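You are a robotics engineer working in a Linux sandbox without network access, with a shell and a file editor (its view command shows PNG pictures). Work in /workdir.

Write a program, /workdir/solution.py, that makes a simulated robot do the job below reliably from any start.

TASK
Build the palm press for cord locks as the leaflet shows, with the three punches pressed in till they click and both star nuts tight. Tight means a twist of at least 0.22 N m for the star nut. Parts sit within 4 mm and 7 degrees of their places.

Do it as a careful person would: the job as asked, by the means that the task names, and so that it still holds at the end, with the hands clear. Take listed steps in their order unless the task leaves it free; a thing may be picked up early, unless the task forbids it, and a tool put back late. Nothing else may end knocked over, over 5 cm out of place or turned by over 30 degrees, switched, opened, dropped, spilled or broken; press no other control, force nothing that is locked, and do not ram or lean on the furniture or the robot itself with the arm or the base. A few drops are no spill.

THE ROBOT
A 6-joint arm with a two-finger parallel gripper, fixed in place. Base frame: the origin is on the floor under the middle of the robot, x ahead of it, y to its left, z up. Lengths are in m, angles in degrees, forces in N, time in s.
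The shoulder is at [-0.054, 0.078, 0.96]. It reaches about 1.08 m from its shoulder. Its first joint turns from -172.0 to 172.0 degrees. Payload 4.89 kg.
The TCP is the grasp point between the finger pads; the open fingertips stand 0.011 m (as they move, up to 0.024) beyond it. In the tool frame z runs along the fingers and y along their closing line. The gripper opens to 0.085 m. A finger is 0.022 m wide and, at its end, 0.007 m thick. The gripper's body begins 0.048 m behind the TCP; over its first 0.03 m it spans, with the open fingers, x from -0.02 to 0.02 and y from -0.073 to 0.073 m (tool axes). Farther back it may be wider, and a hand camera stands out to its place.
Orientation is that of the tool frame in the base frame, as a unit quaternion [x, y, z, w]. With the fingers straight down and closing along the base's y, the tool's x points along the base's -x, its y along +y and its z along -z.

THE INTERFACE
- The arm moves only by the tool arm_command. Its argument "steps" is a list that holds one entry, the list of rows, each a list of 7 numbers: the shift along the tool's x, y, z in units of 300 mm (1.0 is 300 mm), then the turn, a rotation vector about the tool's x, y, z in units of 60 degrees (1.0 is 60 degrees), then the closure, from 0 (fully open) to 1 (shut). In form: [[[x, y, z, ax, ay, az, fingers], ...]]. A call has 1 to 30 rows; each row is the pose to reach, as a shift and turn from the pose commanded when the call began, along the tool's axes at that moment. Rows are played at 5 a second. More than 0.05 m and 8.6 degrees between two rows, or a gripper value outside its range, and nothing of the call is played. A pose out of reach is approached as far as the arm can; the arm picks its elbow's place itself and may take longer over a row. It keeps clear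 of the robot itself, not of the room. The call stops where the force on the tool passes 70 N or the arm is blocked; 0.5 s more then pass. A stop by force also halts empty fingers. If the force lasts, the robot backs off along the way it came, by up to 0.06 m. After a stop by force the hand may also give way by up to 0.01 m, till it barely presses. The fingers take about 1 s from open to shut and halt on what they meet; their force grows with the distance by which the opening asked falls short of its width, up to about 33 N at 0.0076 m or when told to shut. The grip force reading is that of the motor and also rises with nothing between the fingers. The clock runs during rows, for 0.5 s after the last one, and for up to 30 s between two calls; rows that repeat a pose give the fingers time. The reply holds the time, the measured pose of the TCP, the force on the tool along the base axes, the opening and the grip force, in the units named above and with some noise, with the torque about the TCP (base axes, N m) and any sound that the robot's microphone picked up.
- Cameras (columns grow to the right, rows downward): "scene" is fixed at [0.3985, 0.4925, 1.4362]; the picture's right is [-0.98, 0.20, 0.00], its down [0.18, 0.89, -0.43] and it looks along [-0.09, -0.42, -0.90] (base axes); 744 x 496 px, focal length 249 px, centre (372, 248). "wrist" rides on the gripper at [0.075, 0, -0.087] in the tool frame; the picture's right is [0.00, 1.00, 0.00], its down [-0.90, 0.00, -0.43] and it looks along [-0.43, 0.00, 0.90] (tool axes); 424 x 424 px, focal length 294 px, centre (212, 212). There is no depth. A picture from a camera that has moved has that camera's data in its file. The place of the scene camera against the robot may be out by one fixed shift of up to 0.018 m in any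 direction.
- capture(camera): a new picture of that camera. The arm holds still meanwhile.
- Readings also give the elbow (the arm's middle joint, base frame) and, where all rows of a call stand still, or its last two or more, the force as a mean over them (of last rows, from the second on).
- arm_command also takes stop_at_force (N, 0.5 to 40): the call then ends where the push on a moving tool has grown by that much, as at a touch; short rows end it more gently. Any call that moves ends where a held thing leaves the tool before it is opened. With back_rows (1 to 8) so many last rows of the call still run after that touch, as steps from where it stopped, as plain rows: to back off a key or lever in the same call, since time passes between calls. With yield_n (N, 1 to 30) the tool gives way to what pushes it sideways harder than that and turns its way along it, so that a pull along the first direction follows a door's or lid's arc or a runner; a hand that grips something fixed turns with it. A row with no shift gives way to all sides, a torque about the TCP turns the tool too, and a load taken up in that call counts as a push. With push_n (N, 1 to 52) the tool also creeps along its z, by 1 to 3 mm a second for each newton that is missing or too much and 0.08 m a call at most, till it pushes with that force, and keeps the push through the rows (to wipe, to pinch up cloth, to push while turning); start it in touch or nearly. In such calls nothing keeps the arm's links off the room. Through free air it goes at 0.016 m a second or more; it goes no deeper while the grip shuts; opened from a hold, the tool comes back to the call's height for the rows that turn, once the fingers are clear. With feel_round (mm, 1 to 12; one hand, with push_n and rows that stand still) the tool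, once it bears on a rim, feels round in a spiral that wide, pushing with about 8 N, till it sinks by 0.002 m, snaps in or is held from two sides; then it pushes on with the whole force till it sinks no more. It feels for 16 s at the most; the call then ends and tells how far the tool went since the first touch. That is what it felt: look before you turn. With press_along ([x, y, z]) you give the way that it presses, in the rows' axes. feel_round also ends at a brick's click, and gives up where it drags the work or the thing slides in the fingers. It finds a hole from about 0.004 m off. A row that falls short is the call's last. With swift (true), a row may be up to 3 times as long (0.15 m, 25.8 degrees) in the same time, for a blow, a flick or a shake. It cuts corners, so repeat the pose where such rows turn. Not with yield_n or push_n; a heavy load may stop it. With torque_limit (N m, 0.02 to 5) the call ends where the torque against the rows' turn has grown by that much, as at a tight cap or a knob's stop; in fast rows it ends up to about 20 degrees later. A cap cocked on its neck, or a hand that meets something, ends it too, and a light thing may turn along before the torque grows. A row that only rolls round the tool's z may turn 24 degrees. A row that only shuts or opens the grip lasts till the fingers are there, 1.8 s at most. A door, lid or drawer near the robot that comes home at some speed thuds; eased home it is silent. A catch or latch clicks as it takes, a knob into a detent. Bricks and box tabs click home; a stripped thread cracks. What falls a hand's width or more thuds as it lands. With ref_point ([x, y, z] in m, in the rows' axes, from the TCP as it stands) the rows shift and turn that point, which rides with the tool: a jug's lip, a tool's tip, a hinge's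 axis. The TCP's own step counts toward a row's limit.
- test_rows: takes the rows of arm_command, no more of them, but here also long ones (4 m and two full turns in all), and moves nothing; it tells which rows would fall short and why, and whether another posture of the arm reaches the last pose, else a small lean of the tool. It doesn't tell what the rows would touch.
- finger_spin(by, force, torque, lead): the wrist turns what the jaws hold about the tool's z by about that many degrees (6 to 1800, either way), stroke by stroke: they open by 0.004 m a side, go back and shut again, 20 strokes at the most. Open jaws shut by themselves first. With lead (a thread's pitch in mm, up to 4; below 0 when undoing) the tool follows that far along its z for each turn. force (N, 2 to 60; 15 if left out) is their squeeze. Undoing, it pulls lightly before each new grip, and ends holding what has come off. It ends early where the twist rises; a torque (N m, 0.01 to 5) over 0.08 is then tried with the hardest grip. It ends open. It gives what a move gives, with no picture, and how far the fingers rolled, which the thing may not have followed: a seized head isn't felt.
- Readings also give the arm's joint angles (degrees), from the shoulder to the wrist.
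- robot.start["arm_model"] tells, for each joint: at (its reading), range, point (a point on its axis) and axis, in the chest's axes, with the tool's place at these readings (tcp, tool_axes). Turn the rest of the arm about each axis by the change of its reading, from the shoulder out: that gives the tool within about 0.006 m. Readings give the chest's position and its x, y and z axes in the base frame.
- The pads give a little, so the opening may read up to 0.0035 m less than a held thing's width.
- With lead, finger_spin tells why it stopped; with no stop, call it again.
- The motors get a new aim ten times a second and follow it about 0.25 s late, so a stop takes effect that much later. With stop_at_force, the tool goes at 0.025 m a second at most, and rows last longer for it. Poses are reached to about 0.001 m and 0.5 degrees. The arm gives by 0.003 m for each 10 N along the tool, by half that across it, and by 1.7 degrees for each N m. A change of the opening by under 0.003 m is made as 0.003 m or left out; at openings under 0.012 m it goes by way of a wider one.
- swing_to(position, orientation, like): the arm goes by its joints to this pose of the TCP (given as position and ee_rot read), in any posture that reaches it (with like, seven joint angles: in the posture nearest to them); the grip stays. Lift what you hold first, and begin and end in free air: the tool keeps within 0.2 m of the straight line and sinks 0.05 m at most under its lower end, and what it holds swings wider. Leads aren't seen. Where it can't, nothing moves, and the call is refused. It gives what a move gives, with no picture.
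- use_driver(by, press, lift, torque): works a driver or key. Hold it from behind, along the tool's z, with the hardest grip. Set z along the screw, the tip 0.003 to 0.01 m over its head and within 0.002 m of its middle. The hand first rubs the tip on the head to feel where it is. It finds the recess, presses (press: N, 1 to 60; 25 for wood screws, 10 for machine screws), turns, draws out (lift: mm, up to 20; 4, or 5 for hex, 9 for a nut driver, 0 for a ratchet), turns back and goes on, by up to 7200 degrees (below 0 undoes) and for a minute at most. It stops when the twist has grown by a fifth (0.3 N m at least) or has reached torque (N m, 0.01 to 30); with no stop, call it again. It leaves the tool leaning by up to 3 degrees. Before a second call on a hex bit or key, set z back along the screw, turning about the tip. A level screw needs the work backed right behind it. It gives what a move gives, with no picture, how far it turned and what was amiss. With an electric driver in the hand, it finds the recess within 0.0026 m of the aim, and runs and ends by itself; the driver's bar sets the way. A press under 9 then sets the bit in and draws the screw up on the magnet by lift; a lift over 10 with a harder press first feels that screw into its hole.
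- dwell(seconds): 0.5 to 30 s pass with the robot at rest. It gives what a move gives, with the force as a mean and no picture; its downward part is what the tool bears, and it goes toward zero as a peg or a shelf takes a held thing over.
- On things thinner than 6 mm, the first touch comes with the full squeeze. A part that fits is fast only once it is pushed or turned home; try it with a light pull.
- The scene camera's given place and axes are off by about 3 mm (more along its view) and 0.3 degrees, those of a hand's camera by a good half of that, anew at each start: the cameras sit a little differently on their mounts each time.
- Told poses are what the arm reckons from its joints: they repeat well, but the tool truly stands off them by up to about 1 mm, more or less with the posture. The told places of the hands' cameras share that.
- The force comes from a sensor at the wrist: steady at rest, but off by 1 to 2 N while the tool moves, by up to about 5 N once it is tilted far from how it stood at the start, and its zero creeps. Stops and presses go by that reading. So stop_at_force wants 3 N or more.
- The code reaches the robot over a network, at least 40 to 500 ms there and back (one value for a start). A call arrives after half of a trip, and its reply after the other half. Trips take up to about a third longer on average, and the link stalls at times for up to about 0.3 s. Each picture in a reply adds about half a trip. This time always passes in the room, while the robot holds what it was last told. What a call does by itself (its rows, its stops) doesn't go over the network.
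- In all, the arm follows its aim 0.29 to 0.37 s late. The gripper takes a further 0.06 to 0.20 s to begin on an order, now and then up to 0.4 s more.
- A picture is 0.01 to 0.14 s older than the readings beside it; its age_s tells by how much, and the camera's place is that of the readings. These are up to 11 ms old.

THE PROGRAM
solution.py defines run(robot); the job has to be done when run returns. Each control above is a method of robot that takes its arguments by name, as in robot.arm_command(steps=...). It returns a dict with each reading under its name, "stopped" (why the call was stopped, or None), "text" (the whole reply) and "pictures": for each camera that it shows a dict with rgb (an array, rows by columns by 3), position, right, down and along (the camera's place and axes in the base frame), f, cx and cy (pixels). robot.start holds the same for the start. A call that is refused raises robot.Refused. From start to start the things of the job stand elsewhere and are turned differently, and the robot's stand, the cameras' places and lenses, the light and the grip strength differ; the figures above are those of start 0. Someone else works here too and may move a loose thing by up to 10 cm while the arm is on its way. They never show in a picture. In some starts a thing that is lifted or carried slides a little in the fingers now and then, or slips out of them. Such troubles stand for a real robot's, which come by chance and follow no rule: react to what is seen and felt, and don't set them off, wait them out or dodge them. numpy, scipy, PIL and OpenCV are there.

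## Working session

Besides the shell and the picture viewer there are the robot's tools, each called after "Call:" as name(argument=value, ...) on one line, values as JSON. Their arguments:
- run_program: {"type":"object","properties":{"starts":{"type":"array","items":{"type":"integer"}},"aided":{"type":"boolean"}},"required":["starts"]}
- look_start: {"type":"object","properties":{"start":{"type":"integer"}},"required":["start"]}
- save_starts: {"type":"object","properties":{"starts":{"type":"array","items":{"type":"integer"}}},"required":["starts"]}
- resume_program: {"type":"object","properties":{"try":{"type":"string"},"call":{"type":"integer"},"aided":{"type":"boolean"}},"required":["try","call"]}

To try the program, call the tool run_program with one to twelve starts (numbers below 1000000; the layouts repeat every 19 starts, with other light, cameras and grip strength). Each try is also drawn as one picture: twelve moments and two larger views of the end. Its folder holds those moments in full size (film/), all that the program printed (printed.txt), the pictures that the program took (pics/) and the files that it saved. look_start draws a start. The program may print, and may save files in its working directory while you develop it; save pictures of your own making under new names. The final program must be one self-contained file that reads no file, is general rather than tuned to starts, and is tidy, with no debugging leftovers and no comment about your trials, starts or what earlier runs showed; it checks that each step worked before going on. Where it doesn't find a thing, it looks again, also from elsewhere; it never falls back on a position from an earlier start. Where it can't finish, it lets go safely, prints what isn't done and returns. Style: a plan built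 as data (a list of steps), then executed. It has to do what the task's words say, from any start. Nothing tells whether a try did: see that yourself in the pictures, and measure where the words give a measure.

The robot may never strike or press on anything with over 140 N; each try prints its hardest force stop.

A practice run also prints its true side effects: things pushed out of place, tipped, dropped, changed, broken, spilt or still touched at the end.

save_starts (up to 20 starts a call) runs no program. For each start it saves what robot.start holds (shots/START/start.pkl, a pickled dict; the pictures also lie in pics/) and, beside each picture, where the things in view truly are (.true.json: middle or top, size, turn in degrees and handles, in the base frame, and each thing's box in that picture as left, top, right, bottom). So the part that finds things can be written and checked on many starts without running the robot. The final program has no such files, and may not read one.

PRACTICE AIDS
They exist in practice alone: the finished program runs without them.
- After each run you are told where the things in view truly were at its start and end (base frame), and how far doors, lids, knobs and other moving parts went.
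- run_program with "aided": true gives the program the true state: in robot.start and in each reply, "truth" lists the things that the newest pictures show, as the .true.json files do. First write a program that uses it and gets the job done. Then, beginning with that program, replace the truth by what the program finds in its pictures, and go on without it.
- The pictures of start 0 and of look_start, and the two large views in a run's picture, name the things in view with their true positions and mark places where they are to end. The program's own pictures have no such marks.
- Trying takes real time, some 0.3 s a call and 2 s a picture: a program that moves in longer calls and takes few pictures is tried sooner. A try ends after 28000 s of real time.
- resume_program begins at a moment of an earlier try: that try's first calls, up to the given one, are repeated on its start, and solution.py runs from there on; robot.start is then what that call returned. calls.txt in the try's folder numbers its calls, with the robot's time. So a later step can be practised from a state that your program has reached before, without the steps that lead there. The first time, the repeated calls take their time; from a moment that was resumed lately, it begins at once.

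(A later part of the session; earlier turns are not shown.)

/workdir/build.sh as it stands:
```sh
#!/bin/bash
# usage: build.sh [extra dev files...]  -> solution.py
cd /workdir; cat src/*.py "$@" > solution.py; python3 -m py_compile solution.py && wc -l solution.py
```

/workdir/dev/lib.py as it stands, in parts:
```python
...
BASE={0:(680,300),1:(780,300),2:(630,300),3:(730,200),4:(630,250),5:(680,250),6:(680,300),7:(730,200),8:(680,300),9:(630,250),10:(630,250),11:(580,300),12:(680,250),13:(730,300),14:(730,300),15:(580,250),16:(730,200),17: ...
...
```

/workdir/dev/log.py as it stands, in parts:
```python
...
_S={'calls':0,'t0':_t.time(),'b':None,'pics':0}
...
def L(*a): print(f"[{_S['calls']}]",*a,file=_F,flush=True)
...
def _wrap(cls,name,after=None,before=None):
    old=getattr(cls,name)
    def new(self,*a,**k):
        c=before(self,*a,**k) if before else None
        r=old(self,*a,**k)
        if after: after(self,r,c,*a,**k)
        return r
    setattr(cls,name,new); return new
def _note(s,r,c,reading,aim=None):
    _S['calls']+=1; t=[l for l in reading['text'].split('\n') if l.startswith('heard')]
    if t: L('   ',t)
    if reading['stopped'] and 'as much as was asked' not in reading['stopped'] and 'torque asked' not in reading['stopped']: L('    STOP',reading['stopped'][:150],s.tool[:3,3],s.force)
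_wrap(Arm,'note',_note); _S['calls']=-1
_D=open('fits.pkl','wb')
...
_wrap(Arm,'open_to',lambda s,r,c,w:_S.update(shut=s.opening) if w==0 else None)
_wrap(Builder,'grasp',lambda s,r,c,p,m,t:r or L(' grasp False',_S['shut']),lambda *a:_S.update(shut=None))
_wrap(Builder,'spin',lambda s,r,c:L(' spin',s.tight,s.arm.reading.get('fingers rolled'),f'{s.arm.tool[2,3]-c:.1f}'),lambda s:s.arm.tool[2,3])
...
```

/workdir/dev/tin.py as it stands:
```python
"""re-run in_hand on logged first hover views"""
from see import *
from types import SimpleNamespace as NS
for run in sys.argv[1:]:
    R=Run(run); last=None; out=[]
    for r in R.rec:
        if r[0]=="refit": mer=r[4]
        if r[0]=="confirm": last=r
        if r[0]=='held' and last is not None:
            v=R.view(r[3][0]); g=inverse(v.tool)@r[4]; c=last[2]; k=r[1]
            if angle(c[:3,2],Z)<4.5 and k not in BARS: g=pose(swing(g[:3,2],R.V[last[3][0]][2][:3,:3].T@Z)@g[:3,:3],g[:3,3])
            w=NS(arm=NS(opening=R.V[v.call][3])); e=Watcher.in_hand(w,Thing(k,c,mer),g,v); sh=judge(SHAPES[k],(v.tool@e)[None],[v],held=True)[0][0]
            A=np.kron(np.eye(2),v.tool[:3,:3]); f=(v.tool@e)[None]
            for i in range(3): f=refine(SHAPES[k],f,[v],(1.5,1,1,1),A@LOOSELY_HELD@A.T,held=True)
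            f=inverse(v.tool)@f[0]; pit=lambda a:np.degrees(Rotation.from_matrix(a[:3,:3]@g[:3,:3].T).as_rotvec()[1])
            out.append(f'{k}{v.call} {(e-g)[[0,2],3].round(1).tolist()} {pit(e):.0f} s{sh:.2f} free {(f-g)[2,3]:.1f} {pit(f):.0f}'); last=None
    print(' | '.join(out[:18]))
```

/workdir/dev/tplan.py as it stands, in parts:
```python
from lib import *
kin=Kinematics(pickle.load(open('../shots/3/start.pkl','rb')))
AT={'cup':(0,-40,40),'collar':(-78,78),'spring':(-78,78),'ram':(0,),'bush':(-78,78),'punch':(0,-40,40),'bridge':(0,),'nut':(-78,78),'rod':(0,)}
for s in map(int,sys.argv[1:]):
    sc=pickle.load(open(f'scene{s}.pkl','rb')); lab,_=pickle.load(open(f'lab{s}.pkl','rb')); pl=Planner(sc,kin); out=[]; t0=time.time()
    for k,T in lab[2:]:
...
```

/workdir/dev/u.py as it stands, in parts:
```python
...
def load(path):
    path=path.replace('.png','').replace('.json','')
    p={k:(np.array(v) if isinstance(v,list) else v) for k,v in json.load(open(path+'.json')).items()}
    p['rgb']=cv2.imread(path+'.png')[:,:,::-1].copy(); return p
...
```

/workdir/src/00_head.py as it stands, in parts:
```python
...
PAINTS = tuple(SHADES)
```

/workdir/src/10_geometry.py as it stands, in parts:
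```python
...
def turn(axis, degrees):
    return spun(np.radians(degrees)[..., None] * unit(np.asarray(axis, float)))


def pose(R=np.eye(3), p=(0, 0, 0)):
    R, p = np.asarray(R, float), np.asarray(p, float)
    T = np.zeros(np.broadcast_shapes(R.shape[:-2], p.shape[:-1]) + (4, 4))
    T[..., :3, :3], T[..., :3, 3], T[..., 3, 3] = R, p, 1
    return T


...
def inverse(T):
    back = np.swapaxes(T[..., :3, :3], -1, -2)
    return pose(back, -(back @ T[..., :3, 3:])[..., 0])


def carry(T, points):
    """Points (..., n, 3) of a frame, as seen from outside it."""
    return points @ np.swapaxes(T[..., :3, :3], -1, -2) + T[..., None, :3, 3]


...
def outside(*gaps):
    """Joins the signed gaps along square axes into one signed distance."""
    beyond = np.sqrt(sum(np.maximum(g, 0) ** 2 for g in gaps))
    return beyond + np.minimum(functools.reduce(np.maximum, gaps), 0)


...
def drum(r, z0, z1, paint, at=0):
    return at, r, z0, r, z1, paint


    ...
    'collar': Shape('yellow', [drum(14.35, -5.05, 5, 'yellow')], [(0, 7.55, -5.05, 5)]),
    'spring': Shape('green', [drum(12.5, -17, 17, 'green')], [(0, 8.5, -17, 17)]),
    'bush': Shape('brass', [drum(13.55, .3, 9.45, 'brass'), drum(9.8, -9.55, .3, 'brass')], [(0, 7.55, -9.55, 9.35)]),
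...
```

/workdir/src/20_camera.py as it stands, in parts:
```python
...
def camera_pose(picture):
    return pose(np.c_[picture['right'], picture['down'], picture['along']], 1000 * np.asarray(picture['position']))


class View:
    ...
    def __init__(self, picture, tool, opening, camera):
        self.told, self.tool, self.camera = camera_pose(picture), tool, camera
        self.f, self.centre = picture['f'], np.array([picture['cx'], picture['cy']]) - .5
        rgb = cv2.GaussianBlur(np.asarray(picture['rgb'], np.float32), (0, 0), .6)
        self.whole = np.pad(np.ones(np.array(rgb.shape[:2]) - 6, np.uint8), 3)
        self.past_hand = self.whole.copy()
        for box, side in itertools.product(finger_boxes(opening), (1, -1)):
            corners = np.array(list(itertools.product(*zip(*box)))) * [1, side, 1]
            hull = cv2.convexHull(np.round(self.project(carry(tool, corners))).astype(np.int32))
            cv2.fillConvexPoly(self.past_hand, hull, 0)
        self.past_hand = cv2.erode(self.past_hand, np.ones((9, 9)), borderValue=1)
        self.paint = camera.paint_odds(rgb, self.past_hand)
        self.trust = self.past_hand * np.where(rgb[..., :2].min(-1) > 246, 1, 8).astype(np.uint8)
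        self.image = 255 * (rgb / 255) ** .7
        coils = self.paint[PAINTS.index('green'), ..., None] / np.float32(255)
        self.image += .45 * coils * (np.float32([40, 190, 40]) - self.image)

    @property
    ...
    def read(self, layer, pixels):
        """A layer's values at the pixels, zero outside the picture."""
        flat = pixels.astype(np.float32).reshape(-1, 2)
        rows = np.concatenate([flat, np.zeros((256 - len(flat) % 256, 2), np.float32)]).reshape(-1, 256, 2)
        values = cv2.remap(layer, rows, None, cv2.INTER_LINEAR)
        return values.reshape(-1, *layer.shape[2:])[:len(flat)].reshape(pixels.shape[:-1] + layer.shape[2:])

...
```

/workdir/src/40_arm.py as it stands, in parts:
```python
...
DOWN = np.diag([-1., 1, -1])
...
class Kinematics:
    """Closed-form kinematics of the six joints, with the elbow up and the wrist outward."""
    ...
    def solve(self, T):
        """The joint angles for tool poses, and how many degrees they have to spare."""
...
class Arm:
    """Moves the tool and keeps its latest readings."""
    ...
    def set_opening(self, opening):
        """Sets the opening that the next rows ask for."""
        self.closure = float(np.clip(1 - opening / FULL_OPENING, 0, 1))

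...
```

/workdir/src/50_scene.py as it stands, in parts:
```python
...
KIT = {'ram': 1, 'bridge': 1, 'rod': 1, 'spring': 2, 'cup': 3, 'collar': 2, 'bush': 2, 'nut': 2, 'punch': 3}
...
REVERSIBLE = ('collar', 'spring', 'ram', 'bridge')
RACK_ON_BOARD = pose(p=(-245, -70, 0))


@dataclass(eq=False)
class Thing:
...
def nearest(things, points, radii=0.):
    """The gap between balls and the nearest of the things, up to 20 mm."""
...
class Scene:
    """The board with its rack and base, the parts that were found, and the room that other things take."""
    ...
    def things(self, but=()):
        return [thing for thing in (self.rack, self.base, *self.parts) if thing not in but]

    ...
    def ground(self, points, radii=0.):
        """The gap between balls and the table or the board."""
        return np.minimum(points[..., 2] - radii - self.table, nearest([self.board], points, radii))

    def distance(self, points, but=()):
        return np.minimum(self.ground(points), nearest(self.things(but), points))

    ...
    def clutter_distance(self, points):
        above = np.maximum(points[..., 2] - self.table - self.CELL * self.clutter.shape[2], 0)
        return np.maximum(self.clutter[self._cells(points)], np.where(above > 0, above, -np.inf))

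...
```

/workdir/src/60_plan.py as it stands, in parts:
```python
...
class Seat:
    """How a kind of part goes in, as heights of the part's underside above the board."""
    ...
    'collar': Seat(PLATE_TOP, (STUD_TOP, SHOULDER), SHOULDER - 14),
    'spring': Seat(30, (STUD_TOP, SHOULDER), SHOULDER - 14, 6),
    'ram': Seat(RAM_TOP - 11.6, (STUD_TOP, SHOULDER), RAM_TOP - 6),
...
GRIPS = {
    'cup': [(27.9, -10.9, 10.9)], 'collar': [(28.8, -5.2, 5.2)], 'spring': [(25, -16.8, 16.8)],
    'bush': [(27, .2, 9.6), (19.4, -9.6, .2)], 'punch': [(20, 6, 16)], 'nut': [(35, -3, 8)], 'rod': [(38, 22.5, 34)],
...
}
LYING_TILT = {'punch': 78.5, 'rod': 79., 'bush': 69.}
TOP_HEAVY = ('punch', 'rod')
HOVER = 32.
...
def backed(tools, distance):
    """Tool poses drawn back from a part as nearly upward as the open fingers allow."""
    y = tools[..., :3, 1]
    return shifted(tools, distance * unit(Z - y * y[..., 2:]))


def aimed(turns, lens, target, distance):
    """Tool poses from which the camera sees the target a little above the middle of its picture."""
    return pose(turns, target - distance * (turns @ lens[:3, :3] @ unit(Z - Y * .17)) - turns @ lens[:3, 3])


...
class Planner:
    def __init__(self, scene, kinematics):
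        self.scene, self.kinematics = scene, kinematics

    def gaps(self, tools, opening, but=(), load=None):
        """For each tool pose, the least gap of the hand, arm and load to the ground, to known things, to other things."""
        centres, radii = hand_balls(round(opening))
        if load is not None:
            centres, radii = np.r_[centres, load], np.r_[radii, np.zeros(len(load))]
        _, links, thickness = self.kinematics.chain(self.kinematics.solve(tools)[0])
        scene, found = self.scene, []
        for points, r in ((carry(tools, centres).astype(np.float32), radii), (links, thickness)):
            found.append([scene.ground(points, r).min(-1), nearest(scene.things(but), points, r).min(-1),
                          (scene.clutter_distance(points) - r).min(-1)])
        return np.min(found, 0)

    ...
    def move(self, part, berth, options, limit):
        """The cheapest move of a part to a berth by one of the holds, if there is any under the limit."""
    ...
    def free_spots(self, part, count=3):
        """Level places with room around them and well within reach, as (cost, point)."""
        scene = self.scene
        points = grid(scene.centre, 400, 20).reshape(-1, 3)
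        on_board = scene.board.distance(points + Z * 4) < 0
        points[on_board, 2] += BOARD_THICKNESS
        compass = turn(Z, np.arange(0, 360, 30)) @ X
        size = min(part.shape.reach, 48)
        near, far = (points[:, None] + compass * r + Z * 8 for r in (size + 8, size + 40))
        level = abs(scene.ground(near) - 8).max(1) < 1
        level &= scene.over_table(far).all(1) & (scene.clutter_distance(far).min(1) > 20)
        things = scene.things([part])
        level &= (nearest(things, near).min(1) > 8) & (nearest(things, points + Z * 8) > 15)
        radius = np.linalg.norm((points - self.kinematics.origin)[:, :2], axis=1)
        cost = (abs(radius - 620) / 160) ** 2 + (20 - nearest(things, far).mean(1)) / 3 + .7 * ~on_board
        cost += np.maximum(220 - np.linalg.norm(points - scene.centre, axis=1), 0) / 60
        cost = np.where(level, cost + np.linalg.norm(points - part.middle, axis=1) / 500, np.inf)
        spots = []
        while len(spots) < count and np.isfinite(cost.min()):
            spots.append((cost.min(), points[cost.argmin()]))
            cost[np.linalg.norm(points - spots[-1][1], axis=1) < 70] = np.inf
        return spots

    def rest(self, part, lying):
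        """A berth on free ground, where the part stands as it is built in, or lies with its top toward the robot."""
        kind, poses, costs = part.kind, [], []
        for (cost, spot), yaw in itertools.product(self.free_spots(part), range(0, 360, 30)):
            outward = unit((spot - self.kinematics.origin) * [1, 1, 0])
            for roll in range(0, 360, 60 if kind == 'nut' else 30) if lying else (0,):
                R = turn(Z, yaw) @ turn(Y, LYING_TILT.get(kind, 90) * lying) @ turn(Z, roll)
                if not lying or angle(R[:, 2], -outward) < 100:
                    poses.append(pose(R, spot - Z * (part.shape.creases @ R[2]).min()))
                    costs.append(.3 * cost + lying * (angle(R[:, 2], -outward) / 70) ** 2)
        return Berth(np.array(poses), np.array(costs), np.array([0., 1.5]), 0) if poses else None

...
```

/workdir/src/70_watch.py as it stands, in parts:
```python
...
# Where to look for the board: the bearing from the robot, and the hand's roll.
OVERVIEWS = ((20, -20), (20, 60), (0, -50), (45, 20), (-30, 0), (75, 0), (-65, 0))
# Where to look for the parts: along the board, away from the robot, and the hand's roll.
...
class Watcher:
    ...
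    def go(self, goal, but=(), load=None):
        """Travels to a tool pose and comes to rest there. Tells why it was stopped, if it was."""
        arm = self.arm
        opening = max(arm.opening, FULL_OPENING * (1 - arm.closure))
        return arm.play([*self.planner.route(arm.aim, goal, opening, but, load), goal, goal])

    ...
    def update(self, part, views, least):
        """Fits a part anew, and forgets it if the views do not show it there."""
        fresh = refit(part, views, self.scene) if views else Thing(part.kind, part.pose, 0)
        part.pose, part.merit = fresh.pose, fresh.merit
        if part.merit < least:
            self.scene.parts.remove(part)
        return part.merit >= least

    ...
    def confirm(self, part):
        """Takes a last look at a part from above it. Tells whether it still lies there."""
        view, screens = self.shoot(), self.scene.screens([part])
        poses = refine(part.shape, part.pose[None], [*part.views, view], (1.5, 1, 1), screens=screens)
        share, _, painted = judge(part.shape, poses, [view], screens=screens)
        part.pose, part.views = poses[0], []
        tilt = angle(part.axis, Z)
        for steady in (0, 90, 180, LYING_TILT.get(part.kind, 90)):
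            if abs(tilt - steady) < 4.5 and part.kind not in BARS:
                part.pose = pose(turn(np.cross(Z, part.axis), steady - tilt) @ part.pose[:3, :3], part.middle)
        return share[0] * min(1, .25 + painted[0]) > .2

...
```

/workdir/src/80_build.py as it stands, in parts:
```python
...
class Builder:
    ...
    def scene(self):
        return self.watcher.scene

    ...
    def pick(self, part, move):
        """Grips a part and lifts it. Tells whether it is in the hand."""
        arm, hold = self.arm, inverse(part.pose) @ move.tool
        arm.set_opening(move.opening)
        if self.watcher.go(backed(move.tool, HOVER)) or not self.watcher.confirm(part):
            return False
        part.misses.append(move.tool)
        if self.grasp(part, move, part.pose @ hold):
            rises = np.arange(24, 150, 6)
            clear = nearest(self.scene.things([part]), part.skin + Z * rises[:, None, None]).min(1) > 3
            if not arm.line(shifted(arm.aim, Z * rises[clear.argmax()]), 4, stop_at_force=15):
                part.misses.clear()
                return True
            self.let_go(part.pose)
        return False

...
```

```bash
cd /workdir && python3 - <<'E'
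def sub(p,a,b):
    s=open(p).read(); assert a in s,(p,a); open(p,'w').write(s.replace(a,b))
sub('src/10_geometry.py',"[drum(12.5, -17, 17, 'green')], [(0, 8.5, -17, 17)]),","[drum(12.5, -16.2, 16.2, 'green')]),")
sub('src/20_camera.py',"""        coils = self.paint[PAINTS.index('green'), ..., None] / np.float32(255)
        self.image += .45 * coils * (np.float32([40, 190, 40]) - self.image)
""","""        coils = cv2.morphologyEx(self.paint[PAINTS.index('green')], cv2.MORPH_CLOSE, np.ones((7, 7))) / np.float32(255)
        self.image += .6 * coils[..., None] * (np.float32([40, 190, 40]) - self.image)
""")
sub('src/60_plan.py',"'spring': [(25, -16.8, 16.8)]","'spring': [(25, -16, 16)]")
sub('src/60_plan.py',"'spring': Seat(30, ","'spring': Seat(30.5, ")
# the door
sub('src/50_scene.py',"RACK_ON_BOARD = pose(p=(-245, -70, 0))\n","""RACK_ON_BOARD = pose(p=(-245, -70, 0))
# The arm keeps out of the corner of the room behind this point of the board's frame, where a door stands open.
DOOR_CORNER = np.array([-510, 370, 0])
""")
sub('src/50_scene.py','''    def distance(self, points, but=()):
        return np.minimum(self.ground''','''    def door_distance(self, points):
        local = carry(inverse(self.board.pose), points) - DOOR_CORNER
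        return outside(local[..., 0], -local[..., 1])

    def distance(self, points, but=()):
        return np.minimum(self.ground''')
sub('src/60_plan.py',"""        self.scene, self.kinematics = scene, kinematics

""","""        self.scene, self.kinematics = scene, kinematics
        x, y, _ = carry(scene.board.pose, DOOR_CORNER[None])[0] - kinematics.origin
        side = int(y > 0)
        kinematics.limits[0, side] = np.arctan2(y, x) + (1 - 2 * side) * np.arcsin(min(1, 45 / np.hypot(x, y)))

""")
sub('src/60_plan.py',"""            found.append([scene.ground(points, r).min(-1), nearest(scene.things(but), points, r).min(-1),
                          (scene.clutter_distance(points) - r).min(-1)])
""","""            room = np.minimum(scene.ground(points, r), scene.door_distance(points) - r)
            found.append([room.min(-1), nearest(scene.things(but), points, r).min(-1),
                          (scene.clutter_distance(points) - r).min(-1)])
""")
sub('src/70_watch.py',"OVERVIEWS = ((20, -20), (20, 60), (0, -50), (45, 20), (-30, 0), (75, 0), (-65, 0))","OVERVIEWS = ((20, -20), (20, 60), (8, 20), (45, 20), (30, -60), (70, 0))")
sub('dev/tplan.py',"kin=Kinematics(pickle.load(open('../shots/3/start.pkl','rb')))\n","st=pickle.load(open('../shots/3/start.pkl','rb'))\n")
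sub('dev/tplan.py',"pl=Planner(sc,kin)","pl=Planner(sc,Kinematics(st))")
E
cd dev; export OMP_NUM_THREADS=1 OPENBLAS_NUM_THREADS=1; python3 - <<'E'
from lib import *
for s in range(19):
    st=pickle.load(open(f'../shots/{s}/start.pkl','rb')); K=Kinematics(st); a=Arm(type('R',(),{'start':st})); lens=inverse(a.tool)@camera_pose(st['pictures']['wrist'])
    sc=Scene(Thing('board',pose(turn(Z,90),[*BASE[s],749])),None,None); Planner(sc,K)
    print(s,np.degrees(K.limits[0,0]).round(),np.degrees(K.solve(a.tool)[0][0]).round(),end=' | ')
print()
for b,r in OVERVIEWS:
    g=aimed(turn(Z,b+r)@DOWN,lens,turn(Z,b)@[720,0,750],600); print(np.degrees(K.solve(g)[0]).round(),g[:3,3].round())
E
(python3 tplan.py 19 20 21 22 23 24 25 26 27 28 > o1.txt &  python3 tplan.py 29 30 31 32 33 34 35 36 37 > o2.txt; wait); cat o1.txt o2.txt
```

```text
0 -32.0 55.0 | 1 -25.0 20.0 | 2 -37.0 37.0 | 3 -40.0 2.0 | 4 -45.0 18.0 | 5 -39.0 -38.0 | 6 -32.0 40.0 | 7 -40.0 35.0 | 8 -32.0 17.0 | 9 -45.0 -33.0 | 10 -45.0 -6.0 | 11 -44.0 32.0 | 12 -39.0 -36.0 | 13 -28.0 36.0 | 14 -28.0 10.0 | 15 -51.0 36.0 | 16 -40.0 -7.0 | 17 -37.0 65.0 | 18 -34.0 8.0 | 
[12. 12. 62. 74. 90. 12.] [ 589.  246. 1239.]
[  2.  18.  54.  72.  90. -78.] [ 661.  160. 1239.]
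[ -8.  12.  63.  74.  90. -36.] [ 636.   59. 1239.]
[ 33.  14.  60.  74.  90. -32.] [ 472.  429. 1239.]
[27. 20. 52. 72. 90. 57.] [ 547.  404. 1239.]
[63. 17. 56. 73. 90. -7.] [ 216.  594. 1239.]Traceback (most recent call last):
  File "/workdir/dev/tplan.py", line 14, in <module>
    t=time.time(); m=pl.plan(p,home)
                     ~~~~~~~^^^^^^^^
  File "/workdir/src/60_plan.py", line 320, in plan
    best = self.move(part, self.seat(kind, home), seat_holds(kind), 30)
  File "/workdir/src/60_plan.py", line 266, in move
    cost, tool, opening = self.take(part, hold, limit - hold.cost - leaving[k])
                          ~~~~~~~~~^^^^^^^^^^^^^^^^^^^^^^^^^^^^^^^^^^^^^^^^^^^^
  File "/workdir/src/60_plan.py", line 224, in take
    strain += sum(5 * (gaps(tools, missed)[1] < 25) for missed in part.misses)
                                                                  ^^^^^^^^^^^
AttributeError: 'Thing' object has no attribute 'misses'
Traceback (most recent call last):
  File "/workdir/dev/tplan.py", line 14, in <module>
    t=time.time(); m=pl.plan(p,home)
                     ~~~~~~~^^^^^^^^
  File "/workdir/src/60_plan.py", line 320, in plan
    best = self.move(part, self.seat(kind, home), seat_holds(kind), 30)
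  File "/workdir/src/60_plan.py", line 266, in move
    cost, tool, opening = self.take(part, hold, limit - hold.cost - leaving[k])
                          ~~~~~~~~~^^^^^^^^^^^^^^^^^^^^^^^^^^^^^^^^^^^^^^^^^^^^
  File "/workdir/src/60_plan.py", line 224, in take
    strain += sum(5 * (gaps(tools, missed)[1] < 25) for missed in part.misses)
                                                                  ^^^^^^^^^^^
AttributeError: 'Thing' object has no attribute 'misses'
```

```bash
cd /workdir && sed -i 's/min(1, 45 \/ np.hypot(x, y))/min(1, 70 \/ np.hypot(x, y))/' src/60_plan.py && cd dev && sed -i 's/lab,_=pickle.load/sc.parts=[Thing(p.kind,p.pose,p.merit) for p in sc.parts]; lab,_=pickle.load/' tplan.py; export OMP_NUM_THREADS=1 OPENBLAS_NUM_THREADS=1; (python3 tplan.py 19 20 21 22 23 24 25 26 27 28 > o1.txt &  python3 tplan.py 29 30 31 32 33 34 35 36 37 > o2.txt; wait); cat o1.txt o2.txt
```

```text
0 19s bush178 NONE
1 18s punch76 P78 c13 l29/26 S c3 l40/38
2 35s bush174 NONE; punch79 S c9 l19/60; punch79 S c13 l43/38 narrow; punch76 P78 c46 l46/41 12s S c3 l40/38
3 27s punch79 S c8 l41/38 narrow; punch79 P78 c13 l11/11 S c8 l19/60; punch79 P78 c12 l11/11 S c7 l19/60
4 28s punch79 P78 c13 l4/3 5s S c3 l40/38; punch79 S c8 l19/60; punch78 S c8 l29/52; bridge22 S c23 l24/12
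5 24s punch79 S c11 l23/60; nut32 P0 c8 l10/30 S c0 l0/0
6 22s punch79 P78 c17 l11/11 5s S c3 l40/38; punch76 P78 c12 l2/3 S c7 l18/60
7 21s bush179 NONE; punch78 P78 c11 l3/3 S c4 l26/52; punch79 S c14 l31/52
8 24s punch80 S c12 l44/38; punch79 P78 c20 l11/12 5s S c3 l40/38
9 21s cup90 S c10 l52/38 4s; bush91 S c8 l31/60
10 35s cup89 P90 c12 l15/0 S c10 l52/38 5s; punch79 P78 c24 l11/12 narrow 8s S c3 l40/38; punch77 P78 c12 l13/11 S c3 l40/38
11 22s punch78 S c8 l18/60
12 22s bush179 NONE; rod82 P79 c12 l23/26 S c3 l43/38
13 21s punch79 P78 c12 l11/11 S c3 l33/45; punch78 S c10 l22/60
14 26s bush88 S c8 l31/60; punch79 P78 c12 l4/3 S c4 l33/45; punch79 S c13 l43/38 narrow 5s; nut0 P0 c9 l15/15 S c0 l0/0
15 32s bush89 P69 c12 l15/21 S c2 l39/30; punch78 S c10 l30/52; punch78 P78 c26 l44/41 narrow 6s S c3 l40/38; punch78 P78 c19 l12/12 7s S c3 l33/45
16 21s cup88 P90 c12 l3/0 P0 c10 l45/45 4s S c2 l0/0; punch79 S c7 l30/52; punch79 S c11 l22/60; nut1 P0 c8 l15/15 S c0 l0/0
17 19s bush179 NONE; punch78 S c14 l22/60 narrow; punch104 P78 c14 l13/26 S c3 l40/38
18 18s punch76 S c9 l21/60; punch81 S c8 l21/60
```

```bash
cd /workdir && python3 - <<'E'
def sub(p,a,b):
    s=open(p).read(); assert a in s,(p,a); open(p,'w').write(s.replace(a,b))
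sub('src/60_plan.py',"LYING_TILT = {'punch': 78.5, 'rod': 79., 'bush': 69.}","LYING_TILTS = {kind: (90,) for kind in KIT} | {'punch': (78.5,), 'rod': (79,), 'bush': (69, 90)}")
sub('src/60_plan.py',"""            for roll in range(0, 360, 60 if kind == 'nut' else 30) if lying else (0,):
                R = turn(Z, yaw) @ turn(Y, LYING_TILT.get(kind, 90) * lying) @ turn(Z, roll)
""","""            rolls = range(0, 360, 60 if kind == 'nut' else 30)
            for tilt, roll in itertools.product(LYING_TILTS[kind], rolls) if lying else [(0, 0)]:
                R = turn(Z, yaw) @ turn(Y, tilt) @ turn(Z, roll)
""")
sub('src/70_watch.py',"(0, 90, 180, LYING_TILT.get(part.kind, 90))","(0, 180, *LYING_TILTS[part.kind])")
E
cd dev; export OMP_NUM_THREADS=1 OPENBLAS_NUM_THREADS=1; (python3 tplan.py 19 21 26 > o1.txt &  python3 tplan.py 31 36 > o2.txt; wait); cat o1.txt o2.txt
```

```text
0 18s bush178 P90 c20 l43/45 S c4 l38/52
2 34s bush174 P90 c18 l39/45 S c3 l45/45; punch79 S c9 l19/60; punch79 S c13 l43/38 narrow 4s; punch76 P78 c46 l46/41 9s S c3 l40/38
7 26s bush179 P90 c21 l45/45 S c3 l45/45; punch78 P78 c11 l3/3 S c4 l26/52; punch79 S c14 l31/52 4s
12 25s bush179 P90 c20 l45/45 S c3 l45/45; rod82 P79 c12 l23/26 S c3 l43/38
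17 25s bush179 P90 c20 l45/45 S c3 l45/45; punch78 S c14 l22/60 narrow 5s; punch104 P78 c14 l13/26 S c3 l40/38
```

```bash
cd /workdir && python3 - <<'E'
def sub(p,a,b):
    s=open(p).read(); assert a in s,(p,a); open(p,'w').write(s.replace(a,b))
sub('src/60_plan.py',"""        cost += np.maximum(220 - np.linalg.norm(points - scene.centre, axis=1), 0) / 60
""","""        cost += np.maximum(220 - np.linalg.norm(points - scene.centre, axis=1), 0) / 60
        cost += np.maximum(450 - scene.door_distance(points), 0) / 80
""")
sub('src/80_build.py',"""        arm.set_opening(move.opening)
        if self.watcher.go(backed(move.tool, HOVER)) or not self.watcher.confirm(part):
            return False
        part.misses.append(move.tool)
""","""        arm.set_opening(move.opening)
        part.misses.append(move.tool)
        if self.watcher.go(backed(move.tool, HOVER)) or not self.watcher.confirm(part):
            return False
""")
sub('dev/log.py',"""_wrap(Builder,'grasp',lambda s,r,c,p,m,t:r or L(' grasp False',_S['shut']),lambda *a:_S.update(shut=None))""",
"""_wrap(Builder,'grasp',lambda s,r,c,p,m,t:r or L(' grasp False',_S['shut'],[(T[:3,3]-t[:3,3],F,(w or '')[:60]) for T,F,w in _S['last'][-2:-1]]),lambda *a:_S.update(shut=None))""")
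sub('dev/log.py',"""    if t: L('   ',t)
""","""    if t: L('   ',t)
    _S['last']=_S.get('last',[])[-4:]+[(s.tool,s.force,reading['stopped'])]
""")
E
./build.sh dev/log.py; cd dev;  export OMP_NUM_THREADS=1 OPENBLAS_NUM_THREADS=1; python3 tin.py 018_start47 018_start52 | tr '|' '\n' | grep spring
```

```text
1914 solution.py
 spring130 [-0.1, 0.0] -0 s0.46 free 0.8 -1 
 spring216 [-1.1, -0.1] -0 s0.55 free -1.9 -2 
 spring235 [-0.1, 0.1] -0 s0.46 free 2.0 -1 
 spring169 [-0.1, 0.0] -0 s0.41 free 1.5 0 
 spring188 [0.1, 0.0] -0 s0.47 free 0.9 1 
```

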